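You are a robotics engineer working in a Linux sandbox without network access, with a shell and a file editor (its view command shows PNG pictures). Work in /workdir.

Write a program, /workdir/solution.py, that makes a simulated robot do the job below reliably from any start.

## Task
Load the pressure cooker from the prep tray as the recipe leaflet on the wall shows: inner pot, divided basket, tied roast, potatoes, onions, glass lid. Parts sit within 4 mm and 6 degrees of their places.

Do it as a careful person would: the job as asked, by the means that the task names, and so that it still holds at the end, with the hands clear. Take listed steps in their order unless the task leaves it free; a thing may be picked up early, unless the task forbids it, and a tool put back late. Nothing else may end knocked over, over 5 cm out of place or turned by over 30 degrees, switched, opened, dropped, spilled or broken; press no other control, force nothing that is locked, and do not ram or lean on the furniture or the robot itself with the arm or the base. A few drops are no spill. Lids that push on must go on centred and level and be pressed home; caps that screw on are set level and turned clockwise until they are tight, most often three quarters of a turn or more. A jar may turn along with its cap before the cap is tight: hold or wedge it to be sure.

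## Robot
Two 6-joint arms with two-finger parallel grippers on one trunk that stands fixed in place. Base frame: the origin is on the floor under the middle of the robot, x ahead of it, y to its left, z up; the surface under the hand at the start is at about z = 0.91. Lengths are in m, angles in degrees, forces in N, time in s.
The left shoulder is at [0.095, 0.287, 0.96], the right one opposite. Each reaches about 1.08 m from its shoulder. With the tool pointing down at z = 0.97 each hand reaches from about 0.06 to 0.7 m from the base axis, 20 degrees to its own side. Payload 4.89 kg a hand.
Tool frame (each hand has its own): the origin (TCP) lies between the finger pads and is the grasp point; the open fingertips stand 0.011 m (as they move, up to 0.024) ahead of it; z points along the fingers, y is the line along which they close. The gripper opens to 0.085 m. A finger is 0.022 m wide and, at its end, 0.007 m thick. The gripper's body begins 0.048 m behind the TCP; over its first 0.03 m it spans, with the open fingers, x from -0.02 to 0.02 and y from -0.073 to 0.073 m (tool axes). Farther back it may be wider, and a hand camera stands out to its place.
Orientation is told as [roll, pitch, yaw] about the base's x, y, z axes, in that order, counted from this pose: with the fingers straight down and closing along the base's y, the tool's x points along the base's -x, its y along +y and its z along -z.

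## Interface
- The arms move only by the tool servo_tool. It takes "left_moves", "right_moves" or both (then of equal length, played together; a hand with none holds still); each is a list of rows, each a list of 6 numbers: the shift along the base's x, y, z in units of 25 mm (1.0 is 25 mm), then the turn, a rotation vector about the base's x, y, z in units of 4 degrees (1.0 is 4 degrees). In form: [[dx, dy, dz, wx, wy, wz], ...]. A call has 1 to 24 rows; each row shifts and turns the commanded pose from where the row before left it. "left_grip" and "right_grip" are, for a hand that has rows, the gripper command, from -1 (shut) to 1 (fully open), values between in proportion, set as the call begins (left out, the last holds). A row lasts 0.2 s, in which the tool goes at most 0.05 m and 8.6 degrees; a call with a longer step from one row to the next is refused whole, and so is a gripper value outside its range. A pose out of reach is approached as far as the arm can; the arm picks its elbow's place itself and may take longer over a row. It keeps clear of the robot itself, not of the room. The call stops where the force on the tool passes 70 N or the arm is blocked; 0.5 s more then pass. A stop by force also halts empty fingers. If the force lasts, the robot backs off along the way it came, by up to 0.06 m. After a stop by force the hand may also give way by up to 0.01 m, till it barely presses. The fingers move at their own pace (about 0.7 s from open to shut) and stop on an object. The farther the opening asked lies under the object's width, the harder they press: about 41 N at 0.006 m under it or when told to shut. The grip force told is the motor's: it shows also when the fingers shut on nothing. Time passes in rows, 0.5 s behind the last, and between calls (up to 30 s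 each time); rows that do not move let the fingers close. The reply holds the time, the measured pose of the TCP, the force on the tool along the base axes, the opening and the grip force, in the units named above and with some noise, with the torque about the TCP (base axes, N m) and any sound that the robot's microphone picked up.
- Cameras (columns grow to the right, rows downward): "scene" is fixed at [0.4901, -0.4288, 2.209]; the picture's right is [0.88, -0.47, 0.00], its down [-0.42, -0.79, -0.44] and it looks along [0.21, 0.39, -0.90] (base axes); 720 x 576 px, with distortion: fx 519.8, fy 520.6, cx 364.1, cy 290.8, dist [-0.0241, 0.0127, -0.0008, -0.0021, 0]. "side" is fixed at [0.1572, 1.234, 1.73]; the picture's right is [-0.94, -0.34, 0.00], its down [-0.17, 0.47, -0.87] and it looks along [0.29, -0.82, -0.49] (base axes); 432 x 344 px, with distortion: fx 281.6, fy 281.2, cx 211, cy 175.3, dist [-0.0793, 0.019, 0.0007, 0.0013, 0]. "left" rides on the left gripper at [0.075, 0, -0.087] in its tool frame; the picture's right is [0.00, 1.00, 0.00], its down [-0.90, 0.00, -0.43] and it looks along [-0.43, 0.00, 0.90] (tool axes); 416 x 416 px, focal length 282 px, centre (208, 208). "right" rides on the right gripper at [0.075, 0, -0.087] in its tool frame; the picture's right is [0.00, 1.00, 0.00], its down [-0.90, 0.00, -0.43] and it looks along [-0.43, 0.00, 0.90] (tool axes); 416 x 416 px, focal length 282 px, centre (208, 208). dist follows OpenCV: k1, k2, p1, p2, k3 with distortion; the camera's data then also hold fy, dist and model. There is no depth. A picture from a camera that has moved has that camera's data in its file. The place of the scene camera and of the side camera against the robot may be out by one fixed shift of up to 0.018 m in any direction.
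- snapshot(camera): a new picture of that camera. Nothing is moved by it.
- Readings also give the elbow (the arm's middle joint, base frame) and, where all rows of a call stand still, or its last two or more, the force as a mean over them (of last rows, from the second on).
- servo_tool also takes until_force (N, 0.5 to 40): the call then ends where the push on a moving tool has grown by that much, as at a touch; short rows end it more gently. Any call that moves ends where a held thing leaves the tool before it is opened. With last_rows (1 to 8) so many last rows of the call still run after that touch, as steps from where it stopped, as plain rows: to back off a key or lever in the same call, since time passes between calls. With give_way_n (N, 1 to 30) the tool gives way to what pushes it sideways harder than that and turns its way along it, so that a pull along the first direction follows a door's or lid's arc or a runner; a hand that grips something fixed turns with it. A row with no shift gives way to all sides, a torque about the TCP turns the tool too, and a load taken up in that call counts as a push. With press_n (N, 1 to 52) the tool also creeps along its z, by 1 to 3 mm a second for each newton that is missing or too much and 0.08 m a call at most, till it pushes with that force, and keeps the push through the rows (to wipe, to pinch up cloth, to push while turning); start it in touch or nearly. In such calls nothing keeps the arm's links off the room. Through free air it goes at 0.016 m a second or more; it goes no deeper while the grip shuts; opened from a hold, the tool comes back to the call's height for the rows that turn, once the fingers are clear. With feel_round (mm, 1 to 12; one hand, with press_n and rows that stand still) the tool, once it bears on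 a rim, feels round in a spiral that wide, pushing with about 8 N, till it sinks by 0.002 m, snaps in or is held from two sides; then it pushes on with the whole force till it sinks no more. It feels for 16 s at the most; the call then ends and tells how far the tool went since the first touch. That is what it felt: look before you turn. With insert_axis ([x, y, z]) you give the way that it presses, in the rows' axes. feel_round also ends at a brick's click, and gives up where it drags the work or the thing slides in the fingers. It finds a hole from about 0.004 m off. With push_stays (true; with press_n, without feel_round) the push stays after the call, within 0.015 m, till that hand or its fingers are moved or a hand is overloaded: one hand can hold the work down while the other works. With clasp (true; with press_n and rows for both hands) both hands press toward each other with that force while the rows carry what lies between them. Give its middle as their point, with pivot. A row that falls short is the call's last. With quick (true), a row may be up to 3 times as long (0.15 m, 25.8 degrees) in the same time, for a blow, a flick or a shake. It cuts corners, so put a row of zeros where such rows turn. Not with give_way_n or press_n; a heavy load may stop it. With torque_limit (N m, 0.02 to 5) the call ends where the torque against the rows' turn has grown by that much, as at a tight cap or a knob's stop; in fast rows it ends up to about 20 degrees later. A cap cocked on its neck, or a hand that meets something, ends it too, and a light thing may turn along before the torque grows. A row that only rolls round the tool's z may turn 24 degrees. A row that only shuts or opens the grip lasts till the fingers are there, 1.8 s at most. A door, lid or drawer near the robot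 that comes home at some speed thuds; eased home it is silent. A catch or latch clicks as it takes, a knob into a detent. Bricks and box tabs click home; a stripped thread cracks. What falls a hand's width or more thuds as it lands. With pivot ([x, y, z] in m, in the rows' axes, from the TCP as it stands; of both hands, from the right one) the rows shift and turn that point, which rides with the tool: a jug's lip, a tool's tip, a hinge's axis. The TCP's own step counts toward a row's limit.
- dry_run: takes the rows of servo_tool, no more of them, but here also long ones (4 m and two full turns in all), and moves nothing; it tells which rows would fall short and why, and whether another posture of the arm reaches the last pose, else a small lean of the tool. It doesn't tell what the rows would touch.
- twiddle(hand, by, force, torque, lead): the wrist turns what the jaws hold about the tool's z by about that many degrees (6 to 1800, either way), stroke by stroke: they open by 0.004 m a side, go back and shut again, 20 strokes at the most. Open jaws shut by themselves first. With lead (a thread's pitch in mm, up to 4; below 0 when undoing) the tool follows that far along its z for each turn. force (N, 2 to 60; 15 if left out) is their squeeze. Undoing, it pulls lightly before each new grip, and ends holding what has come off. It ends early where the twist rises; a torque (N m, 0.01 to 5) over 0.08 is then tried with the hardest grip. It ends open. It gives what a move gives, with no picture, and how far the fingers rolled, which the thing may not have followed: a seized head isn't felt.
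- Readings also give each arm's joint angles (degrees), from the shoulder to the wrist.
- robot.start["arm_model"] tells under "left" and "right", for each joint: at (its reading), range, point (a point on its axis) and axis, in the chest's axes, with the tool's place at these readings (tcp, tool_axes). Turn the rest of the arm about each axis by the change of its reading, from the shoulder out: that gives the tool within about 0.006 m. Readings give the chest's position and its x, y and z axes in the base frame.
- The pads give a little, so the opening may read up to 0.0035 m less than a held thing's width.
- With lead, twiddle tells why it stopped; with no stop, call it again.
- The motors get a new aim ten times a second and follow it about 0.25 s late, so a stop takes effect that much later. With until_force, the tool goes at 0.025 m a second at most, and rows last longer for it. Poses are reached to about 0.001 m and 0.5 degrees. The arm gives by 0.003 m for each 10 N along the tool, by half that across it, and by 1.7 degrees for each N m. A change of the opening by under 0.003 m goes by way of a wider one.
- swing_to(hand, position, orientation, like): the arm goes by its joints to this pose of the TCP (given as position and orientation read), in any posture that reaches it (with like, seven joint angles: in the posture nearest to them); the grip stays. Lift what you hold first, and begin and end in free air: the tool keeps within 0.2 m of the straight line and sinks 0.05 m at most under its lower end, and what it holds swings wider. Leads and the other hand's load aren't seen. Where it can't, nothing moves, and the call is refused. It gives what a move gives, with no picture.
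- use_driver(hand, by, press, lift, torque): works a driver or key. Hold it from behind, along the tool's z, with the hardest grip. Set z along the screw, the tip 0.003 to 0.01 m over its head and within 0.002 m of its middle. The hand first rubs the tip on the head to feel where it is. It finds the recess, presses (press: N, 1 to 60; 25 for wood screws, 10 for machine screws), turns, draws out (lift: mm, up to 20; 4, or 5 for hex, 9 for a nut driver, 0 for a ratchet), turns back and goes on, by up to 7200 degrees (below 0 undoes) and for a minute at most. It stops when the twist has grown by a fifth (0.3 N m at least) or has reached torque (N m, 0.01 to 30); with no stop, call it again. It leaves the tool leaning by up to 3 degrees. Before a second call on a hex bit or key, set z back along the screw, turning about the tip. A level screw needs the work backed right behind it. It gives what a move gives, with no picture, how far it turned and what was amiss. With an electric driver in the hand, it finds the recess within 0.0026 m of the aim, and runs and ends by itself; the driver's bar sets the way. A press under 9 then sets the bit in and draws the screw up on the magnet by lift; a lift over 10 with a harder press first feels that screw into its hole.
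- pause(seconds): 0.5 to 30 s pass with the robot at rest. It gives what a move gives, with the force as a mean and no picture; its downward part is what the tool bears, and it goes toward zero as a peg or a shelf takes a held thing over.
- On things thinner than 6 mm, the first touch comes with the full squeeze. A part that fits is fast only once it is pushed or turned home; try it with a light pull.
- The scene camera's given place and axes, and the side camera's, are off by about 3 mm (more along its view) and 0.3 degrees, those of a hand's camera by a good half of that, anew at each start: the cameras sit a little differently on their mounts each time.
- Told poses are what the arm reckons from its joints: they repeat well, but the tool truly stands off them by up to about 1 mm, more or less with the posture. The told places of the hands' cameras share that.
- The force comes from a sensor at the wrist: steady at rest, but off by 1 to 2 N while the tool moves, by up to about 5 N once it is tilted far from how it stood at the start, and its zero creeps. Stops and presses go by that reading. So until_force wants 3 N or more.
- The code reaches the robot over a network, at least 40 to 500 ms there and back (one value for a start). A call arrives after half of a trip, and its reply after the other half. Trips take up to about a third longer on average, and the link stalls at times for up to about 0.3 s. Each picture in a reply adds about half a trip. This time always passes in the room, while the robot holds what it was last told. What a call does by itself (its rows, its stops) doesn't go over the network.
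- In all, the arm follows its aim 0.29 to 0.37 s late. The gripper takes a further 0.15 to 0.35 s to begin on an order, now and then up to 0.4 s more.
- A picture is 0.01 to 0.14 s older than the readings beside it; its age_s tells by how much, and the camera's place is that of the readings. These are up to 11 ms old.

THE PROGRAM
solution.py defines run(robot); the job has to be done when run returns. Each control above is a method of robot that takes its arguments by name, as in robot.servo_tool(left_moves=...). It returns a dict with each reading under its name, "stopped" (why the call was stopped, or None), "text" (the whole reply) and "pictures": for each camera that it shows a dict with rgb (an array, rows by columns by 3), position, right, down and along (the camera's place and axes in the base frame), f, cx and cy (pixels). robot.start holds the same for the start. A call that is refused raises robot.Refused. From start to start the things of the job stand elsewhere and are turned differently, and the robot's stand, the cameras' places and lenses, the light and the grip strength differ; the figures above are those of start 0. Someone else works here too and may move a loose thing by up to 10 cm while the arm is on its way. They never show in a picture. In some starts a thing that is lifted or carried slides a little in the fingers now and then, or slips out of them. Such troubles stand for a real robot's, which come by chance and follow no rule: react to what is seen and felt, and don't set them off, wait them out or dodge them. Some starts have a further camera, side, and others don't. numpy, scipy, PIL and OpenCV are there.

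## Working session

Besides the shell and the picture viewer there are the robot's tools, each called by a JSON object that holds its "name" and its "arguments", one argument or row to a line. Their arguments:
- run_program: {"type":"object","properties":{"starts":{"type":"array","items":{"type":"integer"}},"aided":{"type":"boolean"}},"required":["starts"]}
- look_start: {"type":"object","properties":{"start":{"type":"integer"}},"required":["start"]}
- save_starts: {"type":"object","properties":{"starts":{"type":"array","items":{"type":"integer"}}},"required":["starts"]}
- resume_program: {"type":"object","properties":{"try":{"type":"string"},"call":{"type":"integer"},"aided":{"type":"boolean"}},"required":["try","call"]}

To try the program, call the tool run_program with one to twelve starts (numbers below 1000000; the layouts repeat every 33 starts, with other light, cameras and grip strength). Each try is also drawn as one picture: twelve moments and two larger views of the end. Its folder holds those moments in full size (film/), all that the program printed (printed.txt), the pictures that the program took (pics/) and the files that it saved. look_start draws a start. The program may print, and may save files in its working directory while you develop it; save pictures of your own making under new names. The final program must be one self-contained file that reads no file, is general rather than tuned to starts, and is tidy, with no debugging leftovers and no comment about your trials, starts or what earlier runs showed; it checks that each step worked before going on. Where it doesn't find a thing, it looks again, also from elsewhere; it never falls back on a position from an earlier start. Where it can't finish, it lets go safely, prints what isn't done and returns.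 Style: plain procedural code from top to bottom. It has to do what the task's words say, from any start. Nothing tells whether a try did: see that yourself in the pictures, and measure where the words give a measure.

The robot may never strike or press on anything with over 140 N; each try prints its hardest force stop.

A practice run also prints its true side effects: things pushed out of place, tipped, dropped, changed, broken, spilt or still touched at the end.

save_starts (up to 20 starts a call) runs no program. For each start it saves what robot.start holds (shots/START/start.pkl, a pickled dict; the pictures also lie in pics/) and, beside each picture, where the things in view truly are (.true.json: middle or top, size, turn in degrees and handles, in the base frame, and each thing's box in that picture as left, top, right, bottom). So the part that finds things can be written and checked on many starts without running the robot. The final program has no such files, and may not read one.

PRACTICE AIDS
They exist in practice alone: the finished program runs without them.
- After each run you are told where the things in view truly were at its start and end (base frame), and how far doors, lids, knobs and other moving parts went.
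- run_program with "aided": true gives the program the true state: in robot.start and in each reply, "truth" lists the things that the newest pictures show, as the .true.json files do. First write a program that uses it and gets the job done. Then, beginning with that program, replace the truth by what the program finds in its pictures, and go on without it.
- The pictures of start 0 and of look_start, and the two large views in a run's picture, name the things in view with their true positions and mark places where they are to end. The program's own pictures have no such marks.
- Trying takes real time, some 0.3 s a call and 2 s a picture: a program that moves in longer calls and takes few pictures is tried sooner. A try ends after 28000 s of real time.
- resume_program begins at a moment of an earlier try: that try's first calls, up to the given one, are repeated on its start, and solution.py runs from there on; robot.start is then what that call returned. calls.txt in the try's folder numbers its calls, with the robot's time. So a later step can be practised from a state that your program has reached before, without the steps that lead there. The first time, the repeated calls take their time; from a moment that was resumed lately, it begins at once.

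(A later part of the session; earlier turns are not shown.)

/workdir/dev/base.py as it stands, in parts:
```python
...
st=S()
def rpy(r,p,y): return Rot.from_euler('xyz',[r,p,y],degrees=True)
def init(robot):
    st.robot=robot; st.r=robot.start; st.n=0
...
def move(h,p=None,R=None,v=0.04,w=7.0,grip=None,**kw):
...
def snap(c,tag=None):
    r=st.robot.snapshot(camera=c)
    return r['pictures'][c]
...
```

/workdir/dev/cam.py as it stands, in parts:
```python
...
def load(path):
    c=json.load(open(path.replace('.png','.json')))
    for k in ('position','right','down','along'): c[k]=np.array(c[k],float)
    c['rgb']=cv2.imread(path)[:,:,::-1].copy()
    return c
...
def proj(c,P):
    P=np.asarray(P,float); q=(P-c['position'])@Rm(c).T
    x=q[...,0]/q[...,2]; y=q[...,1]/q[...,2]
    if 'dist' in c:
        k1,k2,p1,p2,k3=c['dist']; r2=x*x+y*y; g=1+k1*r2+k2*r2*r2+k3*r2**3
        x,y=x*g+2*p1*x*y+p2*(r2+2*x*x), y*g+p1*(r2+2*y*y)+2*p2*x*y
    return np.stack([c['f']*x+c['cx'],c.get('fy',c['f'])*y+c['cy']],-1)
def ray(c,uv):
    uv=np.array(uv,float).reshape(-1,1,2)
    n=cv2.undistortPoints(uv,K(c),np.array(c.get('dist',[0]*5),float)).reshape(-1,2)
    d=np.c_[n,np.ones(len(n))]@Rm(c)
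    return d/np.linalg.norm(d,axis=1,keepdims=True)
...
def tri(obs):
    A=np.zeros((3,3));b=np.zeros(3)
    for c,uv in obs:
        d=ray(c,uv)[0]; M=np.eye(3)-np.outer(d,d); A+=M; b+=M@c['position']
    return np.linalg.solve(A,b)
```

View /workdir/view/a.png

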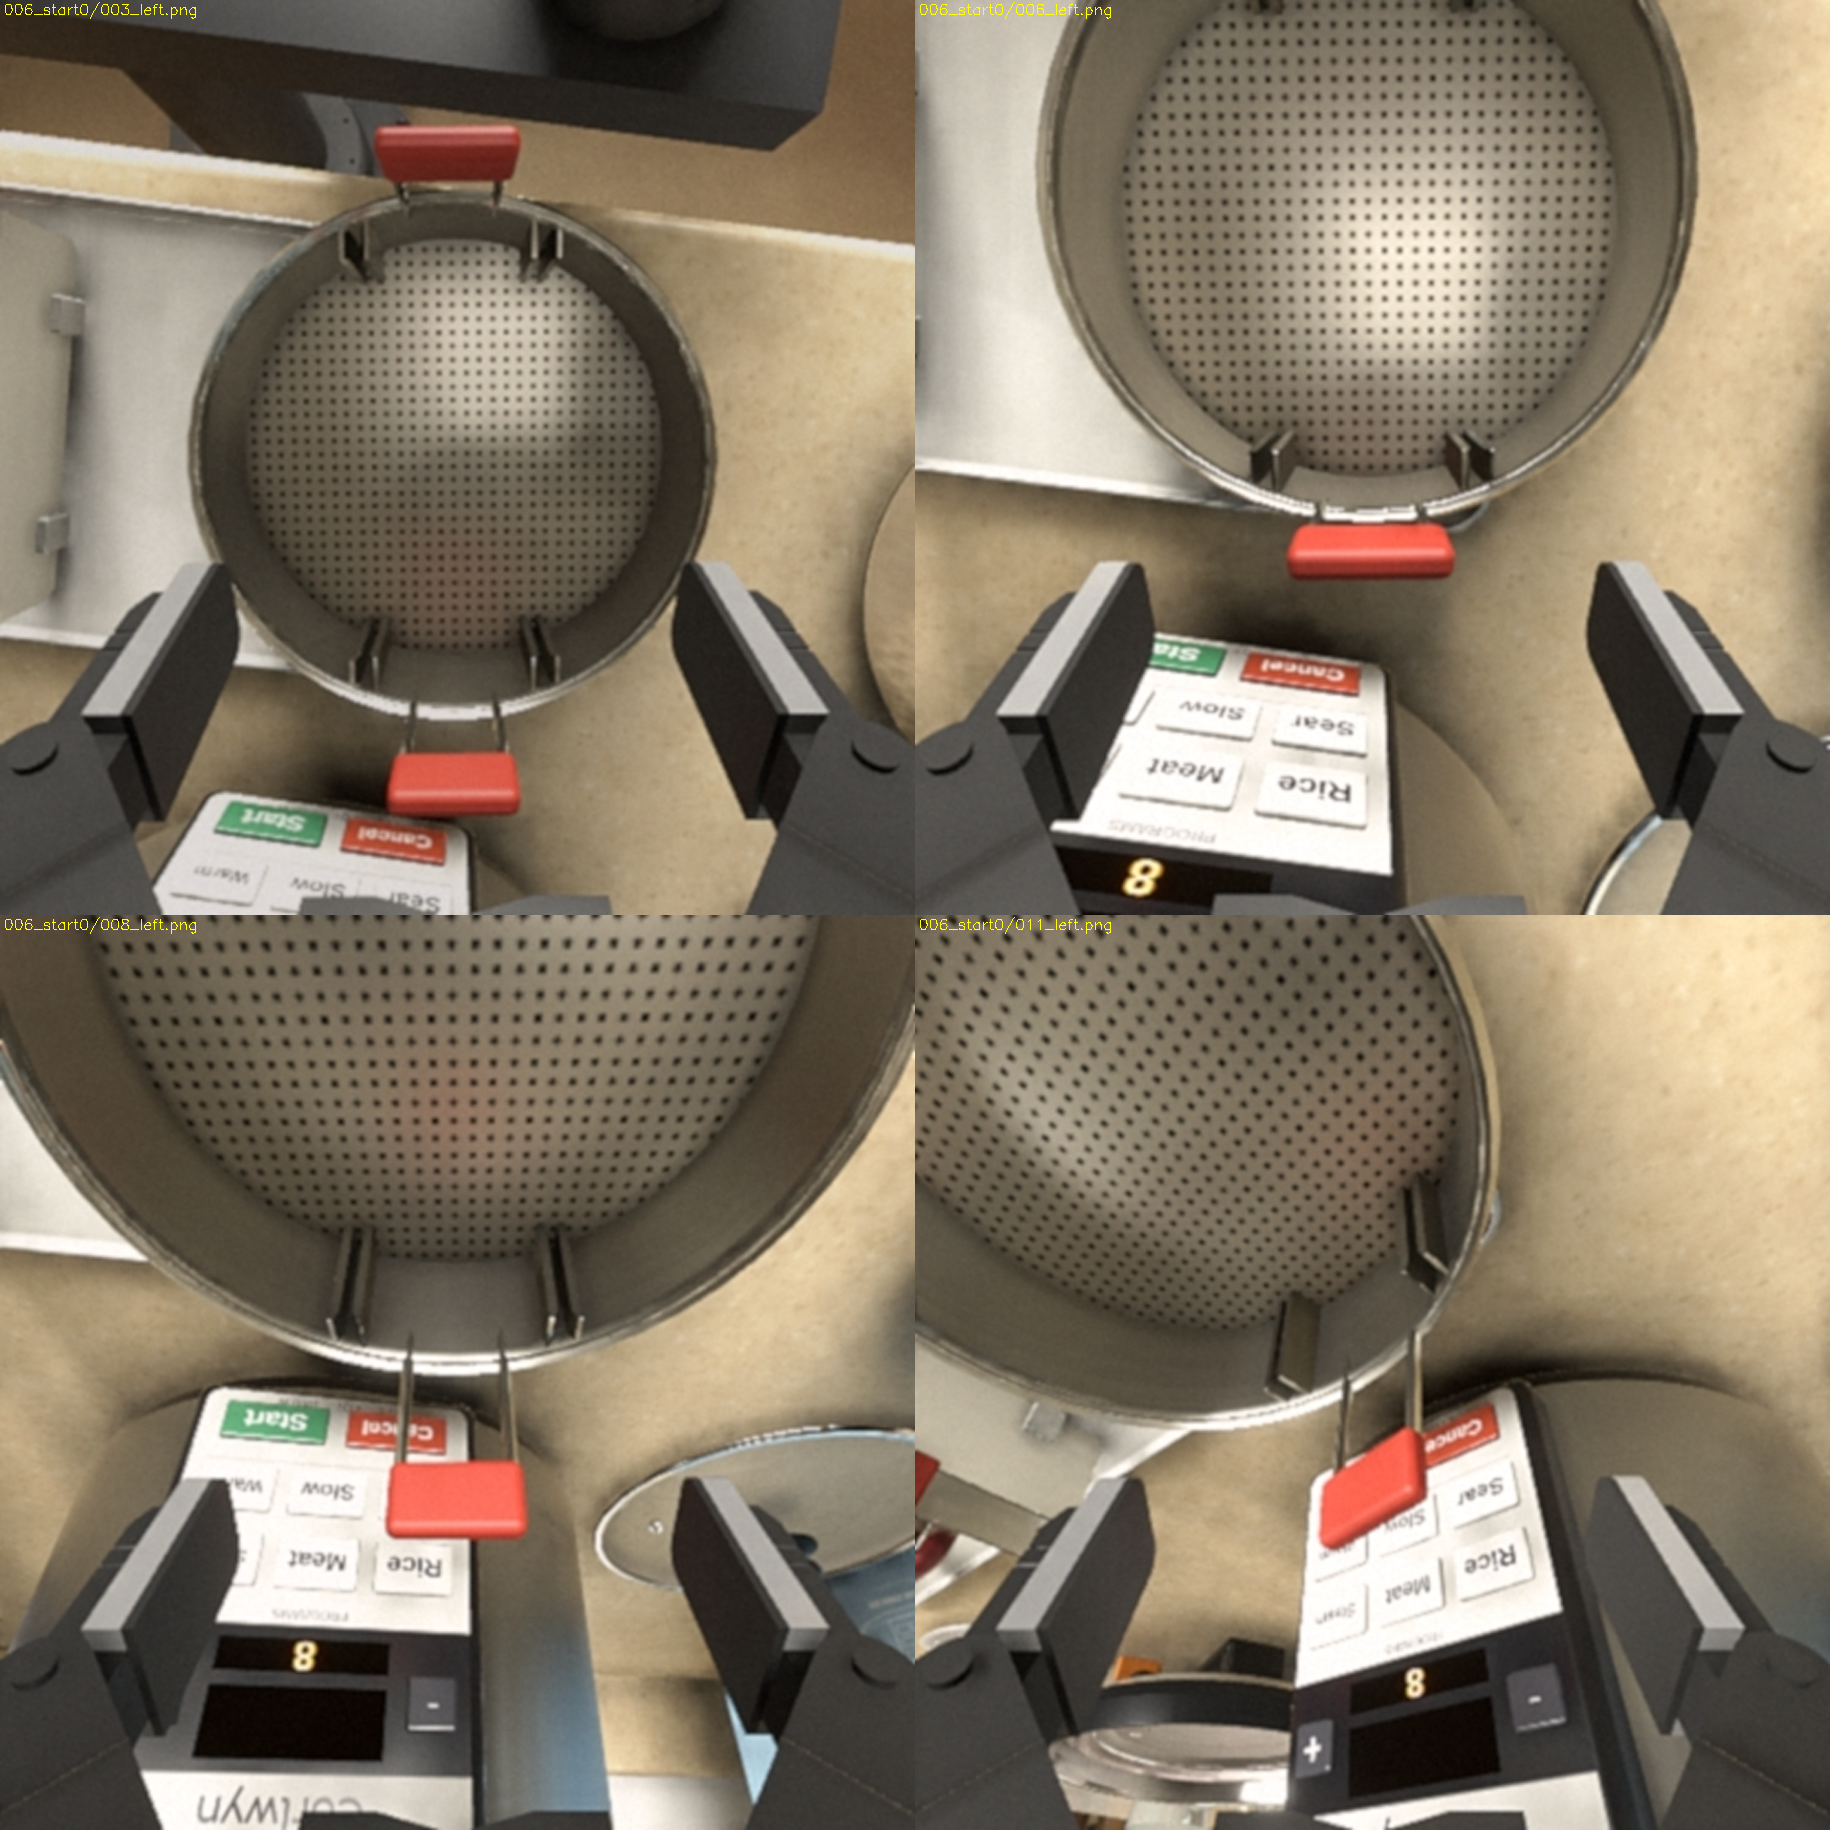

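View /workdir/view/c.png

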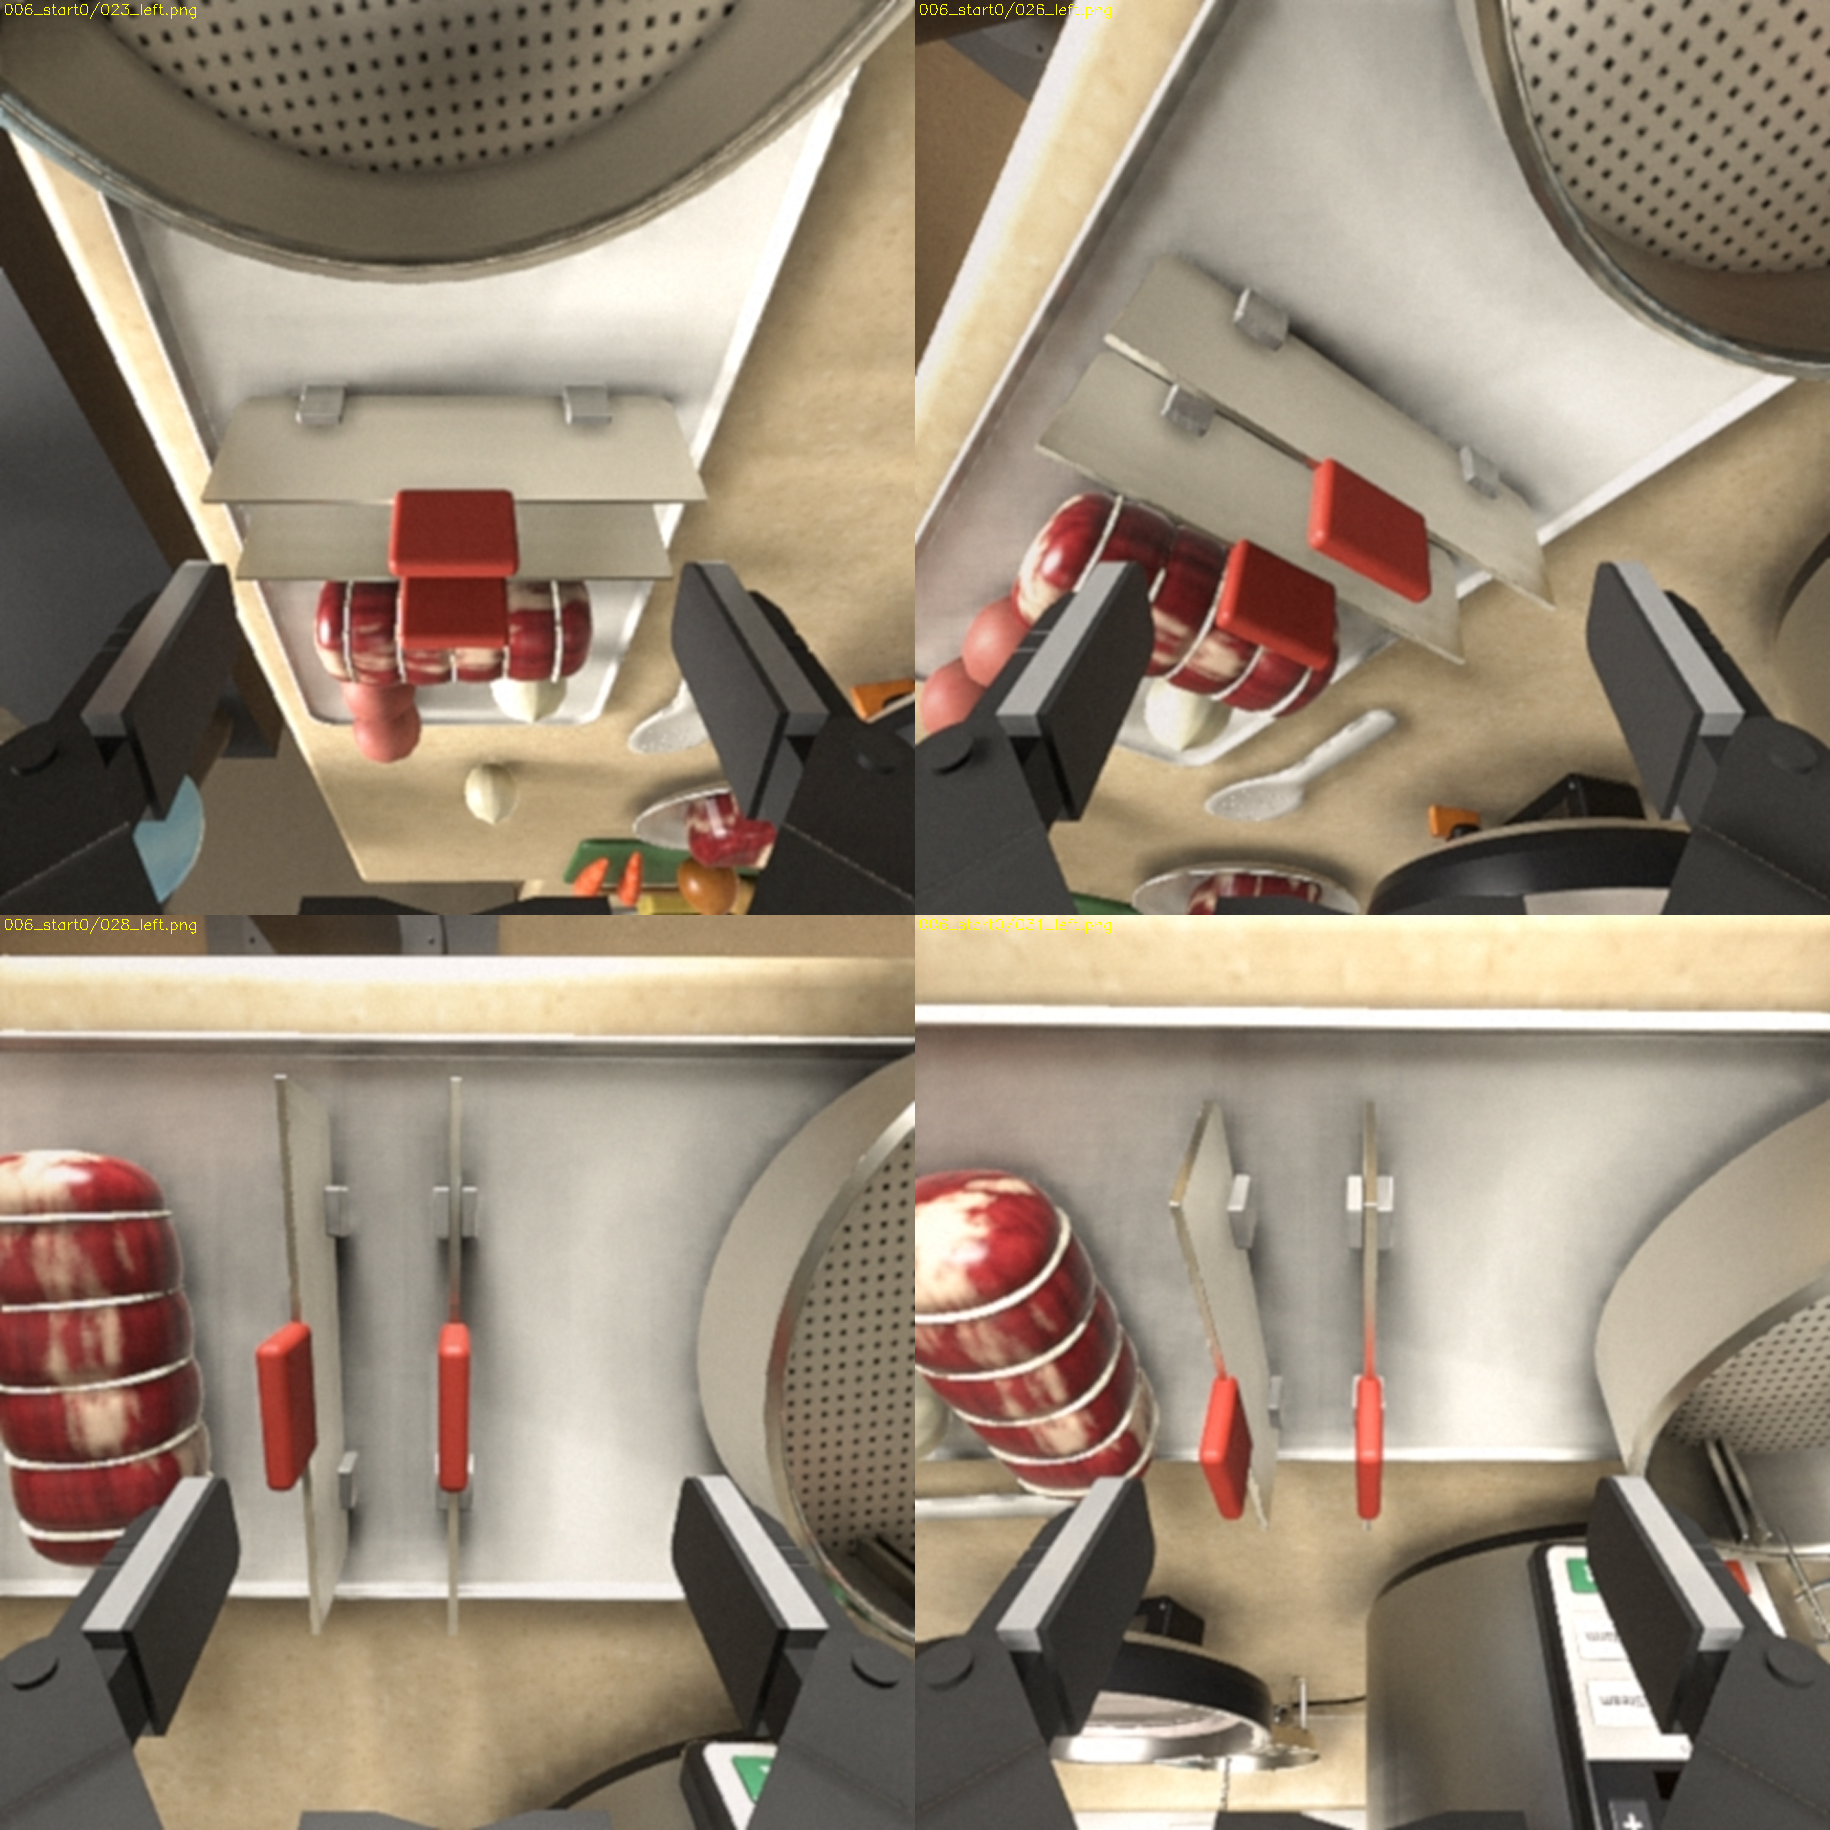

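View /workdir/view/d.png

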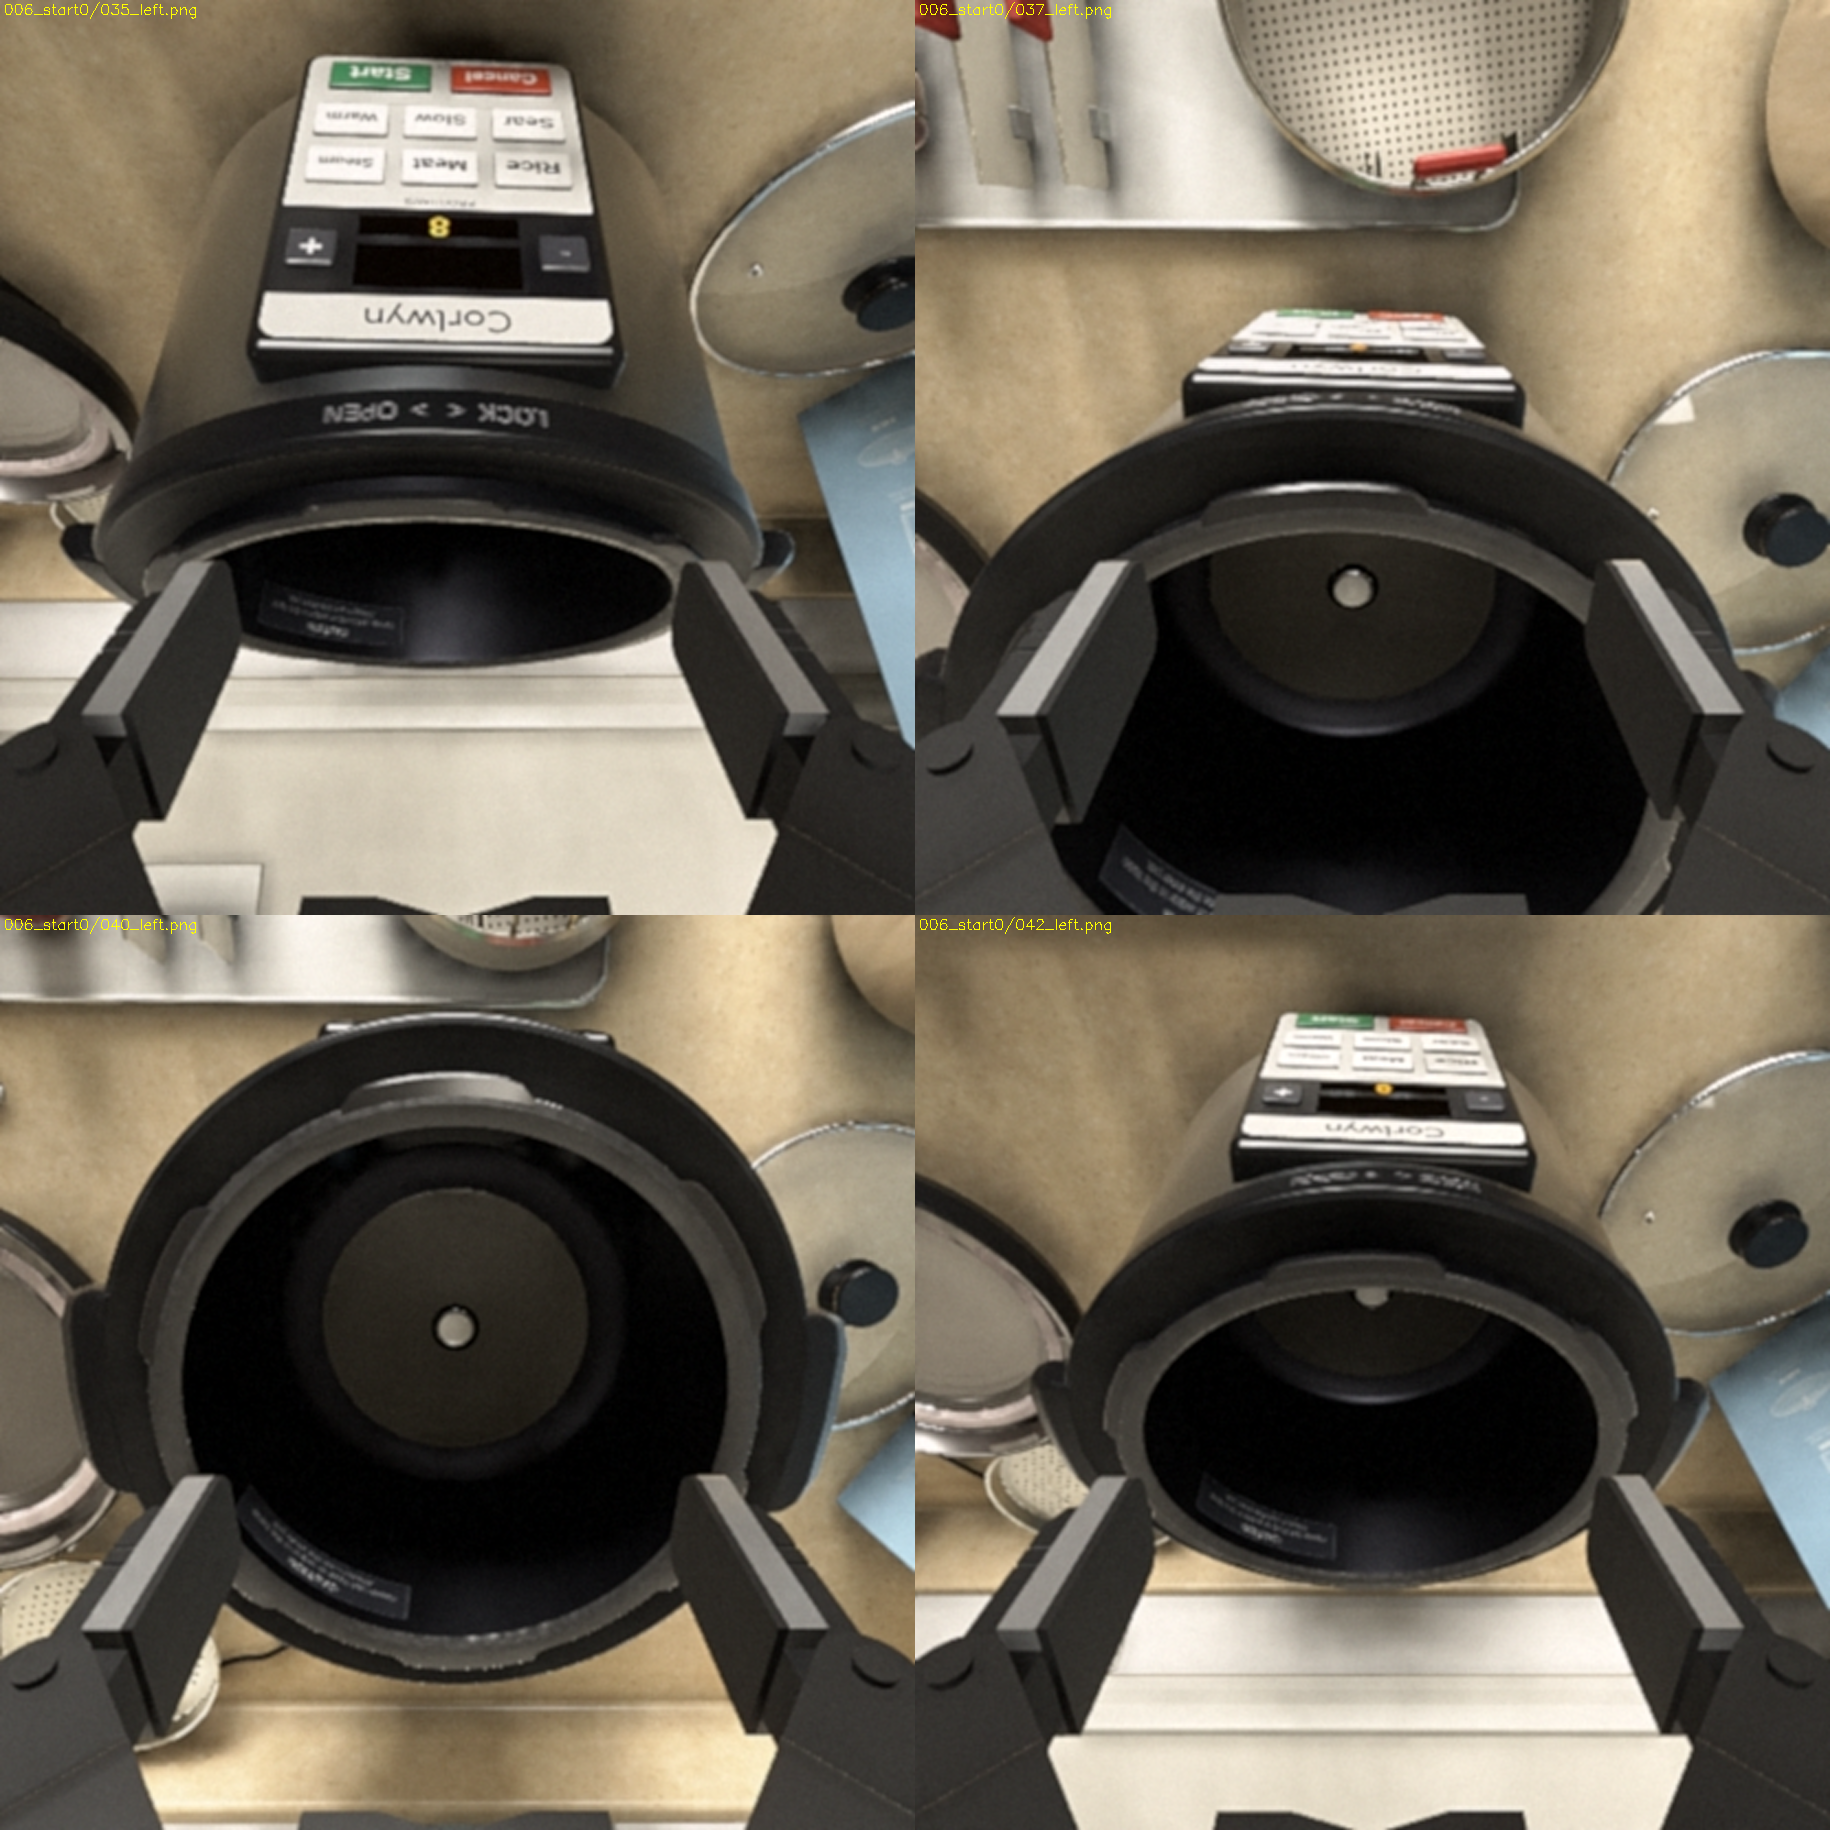

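View /workdir/view/e.png

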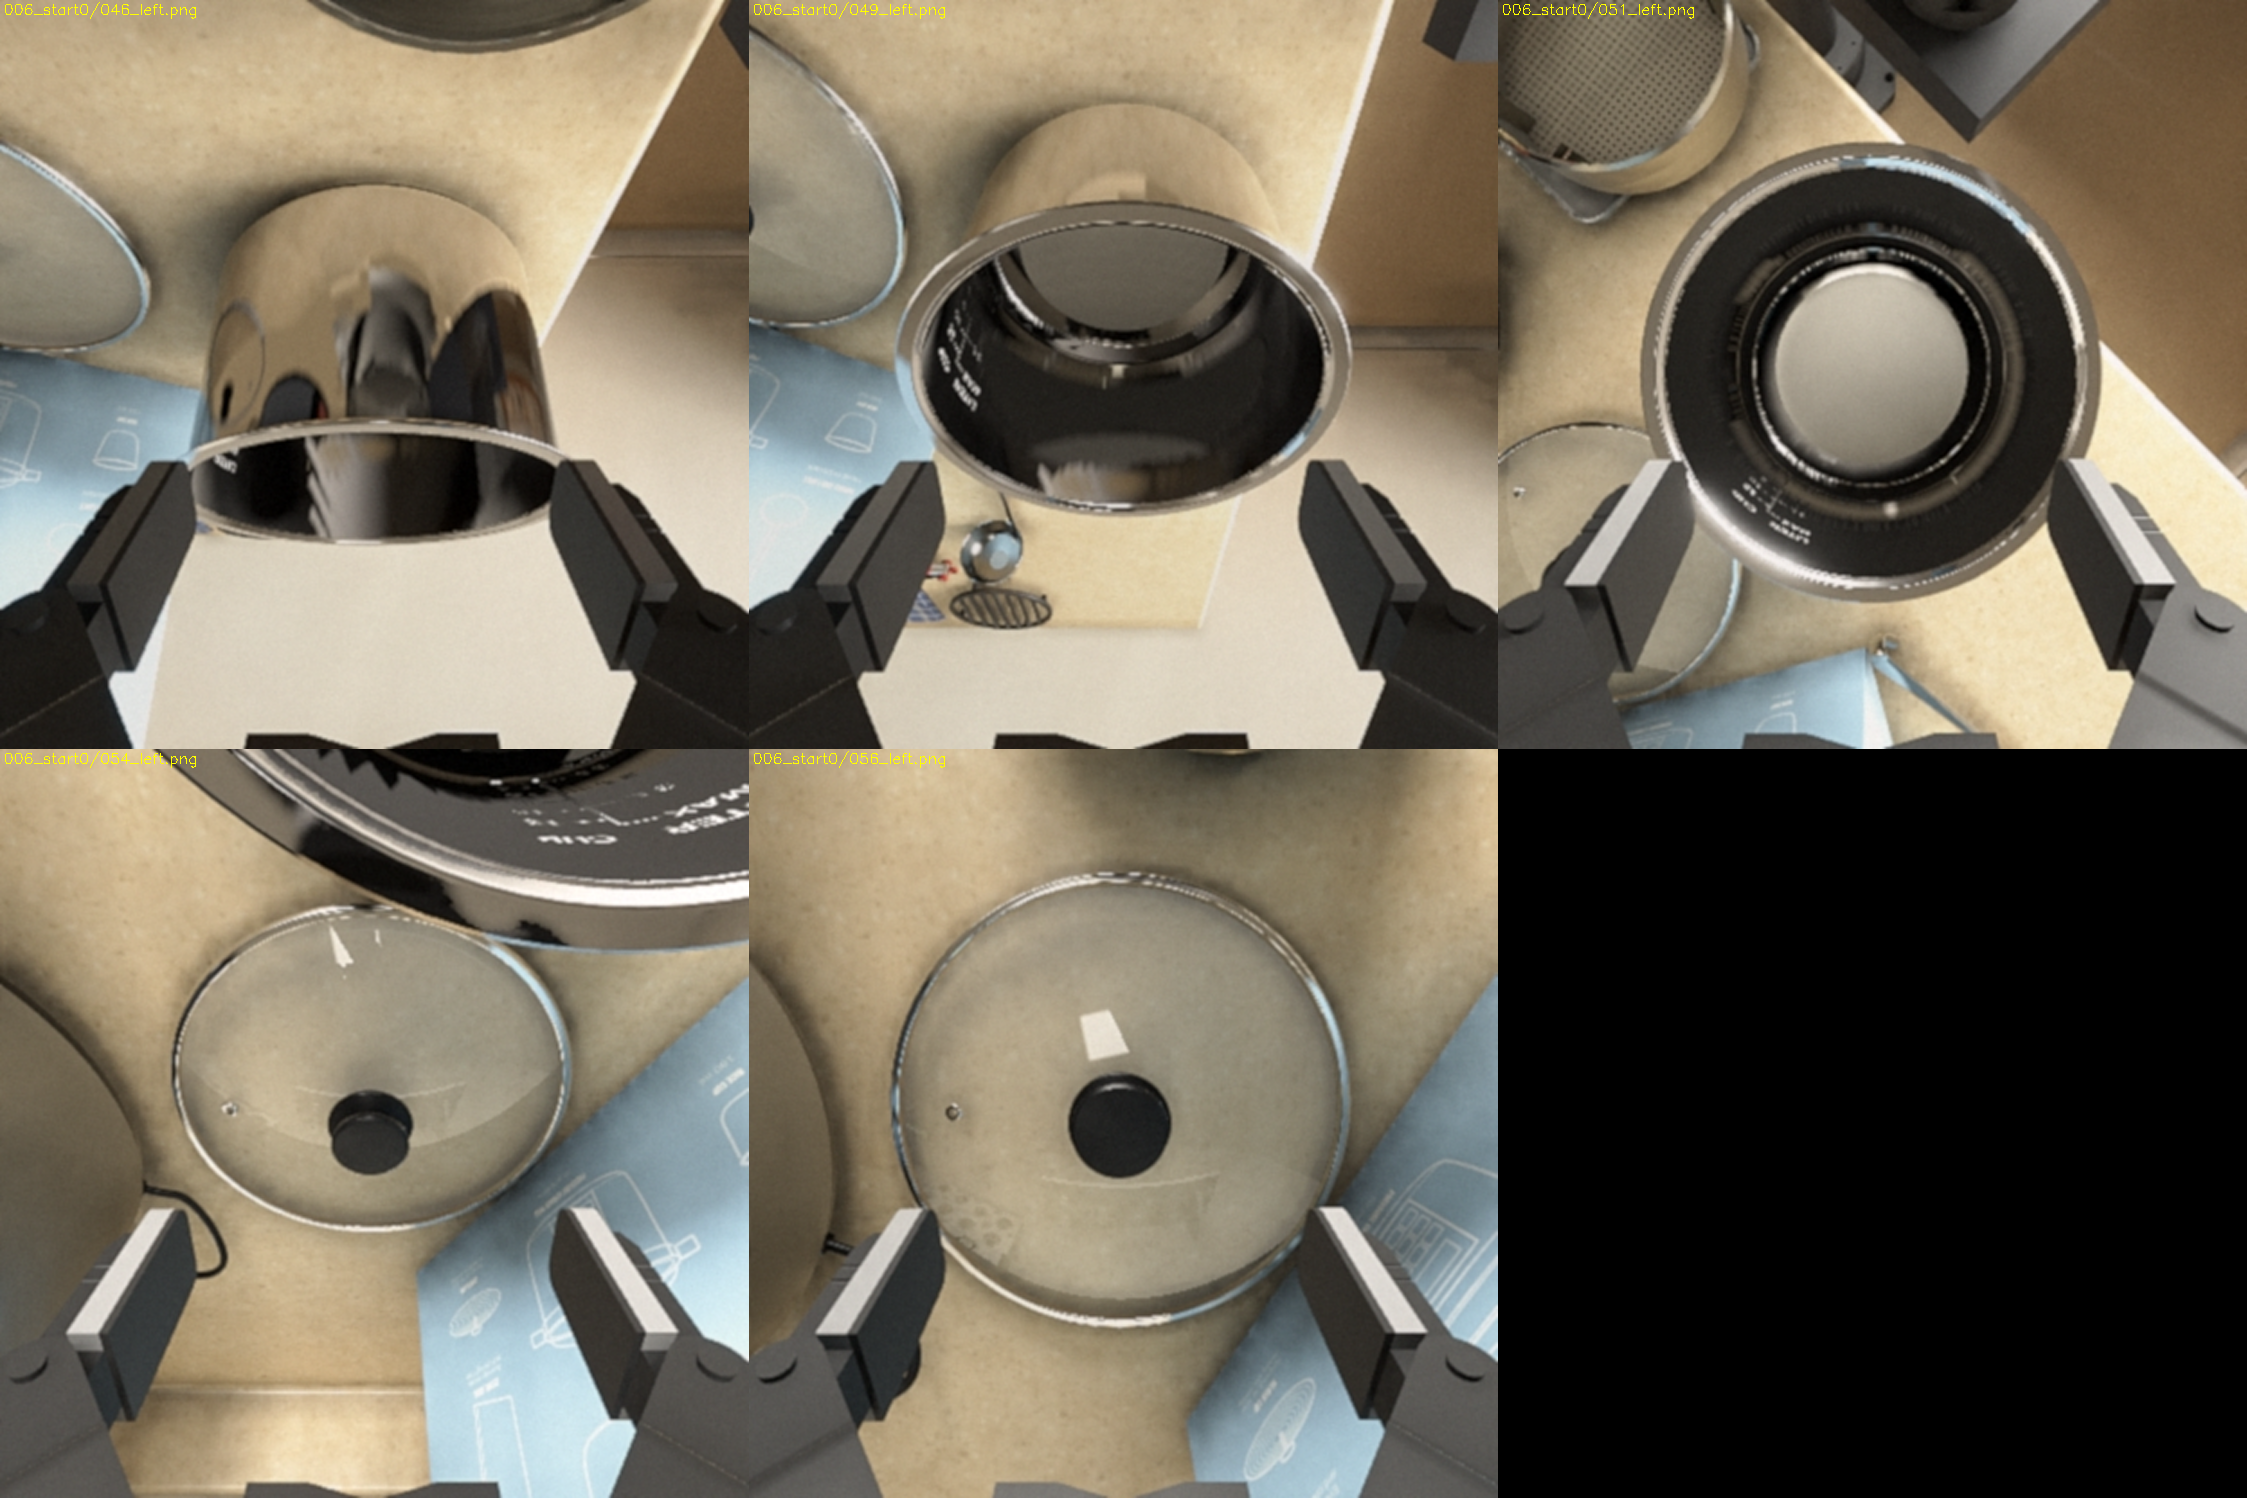

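```bash
cd /workdir; cat > dev/meas.py <<'E'
import sys,glob; sys.path.insert(0,'dev')
from cam import *
from scipy.optimize import least_squares
np.set_printoptions(precision=4,suppress=True)
L=lambda n,r='006':load(glob.glob(f'runs/{r}_*/pics/{n:03d}_*.png')[0])
def circ(c,r,z,n=180):
    a=np.linspace(0,2*np.pi,n,endpoint=False); return np.c_[c[0]+r*np.cos(a),c[1]+r*np.sin(a),np.full(n,z)]
def fitc(obs,x0,sign=0,it=(6,3,2)):
    x=np.array(x0,float)
    for w in it:
        data=[]
        for c in obs:
            g=cv2.GaussianBlur(np.sqrt(c['rgb'].astype(np.float32)),(0,0),0.7)
            P=circ(x,x[2],x[3]); uv=proj(c,P); t=np.roll(uv,-1,0)-np.roll(uv,1,0); n=np.c_[t[:,1],-t[:,0]]; n/=np.linalg.norm(n,axis=1)[:,None]
            n*=np.sign(np.sum(n*(proj(c,circ(x,x[2]*1.01,x[3]))-uv)))
            s=np.arange(-w,w+.01,.25); Q=(uv[:,None]+n[:,None]*s[:,None]).astype(np.float32)
            pr=cv2.remap(g,Q[...,0],Q[...,1],cv2.INTER_CUBIC); d=np.gradient(pr,axis=1)
            d=np.linalg.norm(d,axis=2) if sign==0 else sign*d.sum(2)
            k=d.argmax(1); ok=(uv>5).all(1)&(uv<410).all(1)&(k>0)&(k<len(s)-1)
            data.append((c,ok,uv+n*s[k][:,None],n))
        f=lambda x:np.concatenate([((proj(c,circ(x,x[2],x[3]))-q)*n).sum(1)[ok] for c,ok,q,n in data])
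        r=least_squares(f,x,loss='cauchy',f_scale=0.4,x_scale=0.001); x=r.x
    return x,np.median(abs(r.fun))
if __name__=='__main__':
    print('cooker inner',fitc([L(37),L(40),L(42),L(28,'004')],[0.715,0.31,0.119,1.152],1))
    print('cooker outer',fitc([L(40),L(28,'004')],[0.715,0.31,0.155,1.135],1))
    print('plate',fitc([L(37),L(40),L(28,'004')],[0.715,0.31,0.088,0.99],-1))
    print('pot outer',fitc([L(46),L(49),L(51),L(35,'004')],[0.426,0.654,0.121,1.074]))
    print('pot inner',fitc([L(49),L(51),L(35,'004')],[0.426,0.654,0.108,1.07],1))
    print('basket outer',fitc([L(3),L(6),L(22,'004')],[0.394,0.347,0.098,0.977]))
    print('basket floor',fitc([L(3),L(6),L(22,'004')],[0.394,0.347,0.094,0.918],-1))
    print('lid',fitc([L(54),L(56),L(32,'004')],[0.704,0.606,0.122,0.917]))
    f=lambda u,v:((u%915+.5)/2.2-.5,(v%915+.5)/2.2-.5)
    def B(P):
        a=np.radians(7); d=P-[0.394,0.347,0.914]; return np.array([d[0]*np.cos(a)+d[1]*np.sin(a),-d[0]*np.sin(a)+d[1]*np.cos(a),d[2]])
    print('grip far top centre',B(tri([(L(3),f(455,805)),(L(6),f(1371,571)),(L(8),f(457,1531))])))
    print('grip far low inner',B(tri([(L(3),f(455,755)),(L(6),f(1371,525)),(L(8),f(457,1463))])))
    print('guide1 tops',B(tri([(L(3),f(353,662)),(L(6),f(1256,455)),(L(8),f(329,1320))])),B(tri([(L(3),f(378,662)),(L(6),f(1281,455)),(L(8),f(359,1318))])))
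    print('guide2 tops',B(tri([(L(3),f(532,660)),(L(6),f(1465,455)),(L(8),f(551,1319))])),B(tri([(L(3),f(557,660)),(L(6),f(1492,455)),(L(8),f(581,1319))])))
    print('div corner',tri([(L(23),f(202,501)),(L(28),f(456,1077)),(L(26),f(1105,339))]),tri([(L(23),f(706,499)),(L(28),f(453,1634)),(L(26),f(1553,607))]))
    c=L(23)
    for n,uv in dict(tabtl=(390,575),tabtr=(518,575),tabbl=(395,491),tabbr=(512,491),bl=(252,398),bl2=(238,412),clip=(320,424),br=(660,398),br2=(674,410)).items():
        d=ray(c,f(*uv))[0]; print(n,c['position']+d*(0.162-c['position'][1])/d[1]-[0.404,0.161,0.914])
E
python3 dev/meas.py; python3 - <<'E'
import cv2
a=cv2.imread('/workdir/runs/006_start0/pics/008_left.png')[125:215,135:285]
b=cv2.imread('/workdir/runs/006_start0/pics/003_left.png')[50:140,135:285]
cv2.imwrite('/workdir/view/a.png',cv2.resize(cv2.vconcat([a,b]),None,fx=6,fy=6,interpolation=cv2.INTER_CUBIC))
E
```

```text
cooker inner (array([0.7165, 0.307 , 0.1151, 1.1516]), np.float64(0.2693223398782688))
cooker outer (array([0.7156, 0.3067, 0.1535, 1.1428]), np.float64(0.37665761894312066))
plate (array([0.716 , 0.3062, 0.0882, 0.9954]), np.float64(0.2677747342801075))
pot outer (array([0.4278, 0.652 , 0.1201, 1.0756]), np.float64(0.5249902047641606))
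pot inner (array([0.4277, 0.652 , 0.1079, 1.0723]), np.float64(0.4876218718165514))
basket outer (array([0.3952, 0.3463, 0.0952, 0.983 ]), np.float64(0.45767548361754673))
basket floor (array([0.3931, 0.3457, 0.0927, 0.9276]), np.float64(0.6627518782923152))
lid (array([0.7041, 0.6045, 0.1187, 0.9222]), np.float64(0.6686777590348109))
grip far top centre [ 0.0935 -0.0014  0.1292]
grip far low inner [ 0.0885 -0.0015  0.1112]
guide1 tops [ 0.0785 -0.0411  0.064 ] [ 0.0788 -0.0321  0.0628]
guide2 tops [0.0784 0.0285 0.0634] [0.0785 0.0379 0.0633]
div corner [0.3199 0.16   0.9708] [0.4882 0.159  0.9692]
tabtl [-0.0198  0.001   0.0871]
tabtr [0.0181 0.001  0.0872]
tabbl [-0.0207  0.001   0.0536]
tabbr [0.0184 0.001  0.0537]
bl [-0.0801  0.001   0.0045]
bl2 [-0.0834  0.001   0.0129]
clip [-0.0511  0.001   0.0199]
br [0.079  0.001  0.0052]
br2 [0.0827 0.001  0.0124]
```

View /workdir/view/a.png

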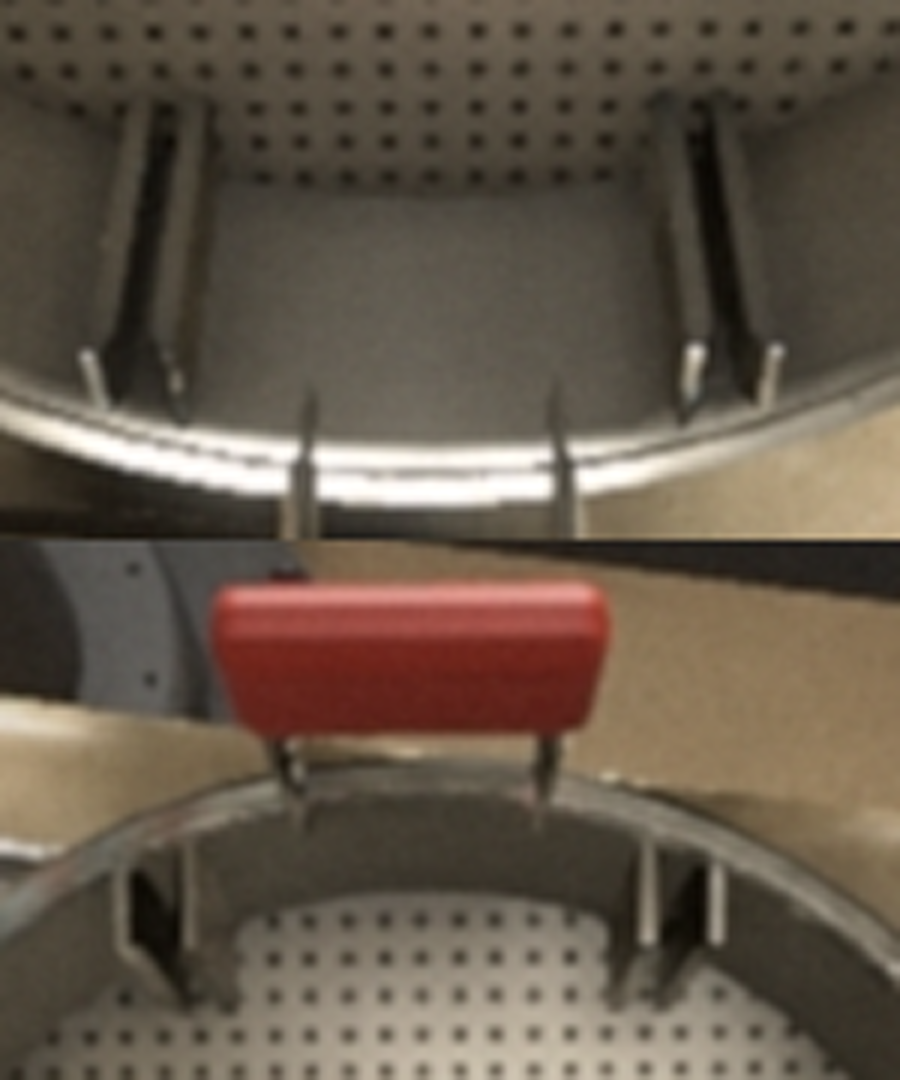

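```bash
cd /workdir; cat >> dev/base.py <<'E'
def truth(name,cam='scene',k=None):
    r=st.robot.snapshot(camera=cam); t=[x for x in r['truth'] if x['name']==name] if isinstance(r['truth'],list) else [x for x in r['truth']['things'] if x['name']==name]
    for x in t: print('   TRUE',name,x['centre'],'yaw',x.get('yaw'),'tilt',x.get('tilt'),x.get('foot_top_z'))
    return t
def grip(h,w,n=5):
    st.r=st.robot.servo_tool(**{h+'_moves':[[0]*6]*n,h+'_grip':float(np.clip(w/0.0425-1,-1,1))})
def still(h,n=3):
    st.r=st.robot.servo_tool(**{h+'_moves':[[0]*6]*n})
def brief(h,tag=''):
    r=st.r
    print(tag,'p',r[h+'_position'],'o',r[h+'_orientation'],'F',r[h+'_force'],'T',r[h+'_torque'],'w',r[h+'_gripper_width'],'gf',r[h+'_grip_force'],r['stopped'] or '',r.get('sound',''))
E
cat > dev/e1.py <<'E'
def run(robot):
    init(robot); h='left'; Z=np.array([0,0,1.])
    c=np.array(truth('inner pot')[0]['centre'])
    for th,L in ((20,0.034),(28,0.026),(0,0.02),(38,0.021)):
        u=np.array([-1.,0,0]); R=rpy(-th,0,90); z=R.apply([0,0,-1]); y=R.apply([0,1,0])
        F=c+u*0.121; F[2]=1.074
        p=F+(L-0.024)*z-0.005*y
        move(h,p-0.07*z,R,grip=-0.1); move(h,p,R,v=0.02); still(h); brief(h,f'pot {th} {L} at')
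        grip(h,0,7); brief(h,'shut')
        move(h,p+0.05*Z,R,v=0.008); still(h,6); brief(h,'up'); truth('inner pot','left')
        if th==20: snap('side')
        move(h,p+0.002*Z,R,v=0.006); brief(h,'down'); grip(h,0.04); move(h,p-0.07*z,R)
        c=np.array(truth('inner pot','left')[0]['centre'])
    move(h,[0.35,0.45,1.2],rpy(0,0,45))
    for mode,L in (('rad',0.02),('rad',0.012),('end',0.022)):
        t=truth('roasting basket')[0]; c=np.array(t['centre']); a=t['yaw']+90
        u=np.array([np.cos(np.radians(a)),np.sin(np.radians(a)),0])
        R=rpy(0,0,a-90) if mode=='rad' else rpy(0,0,a-180)
        p=c+u*0.0935; p[2]=1.044-L+(0.024 if mode=='rad' else 0.022)
        move(h,p+0.07*Z,R,grip=-0.2 if mode=='rad' else 0.5); move(h,p,R,v=0.02); still(h); brief(h,f'basket {mode} {L} at')
        grip(h,0,7); brief(h,'shut')
        move(h,p+0.04*Z,R,v=0.008); still(h,6); brief(h,'up'); truth('roasting basket','left')
        move(h,p+0.001*Z,R,v=0.006); brief(h,'down'); grip(h,0.035 if mode=='rad' else 0.065); move(h,p+0.07*Z,R)
    print(st.r['text'])
E
cat dev/base.py dev/e1.py > solution.py
```

```text
(no output)
```

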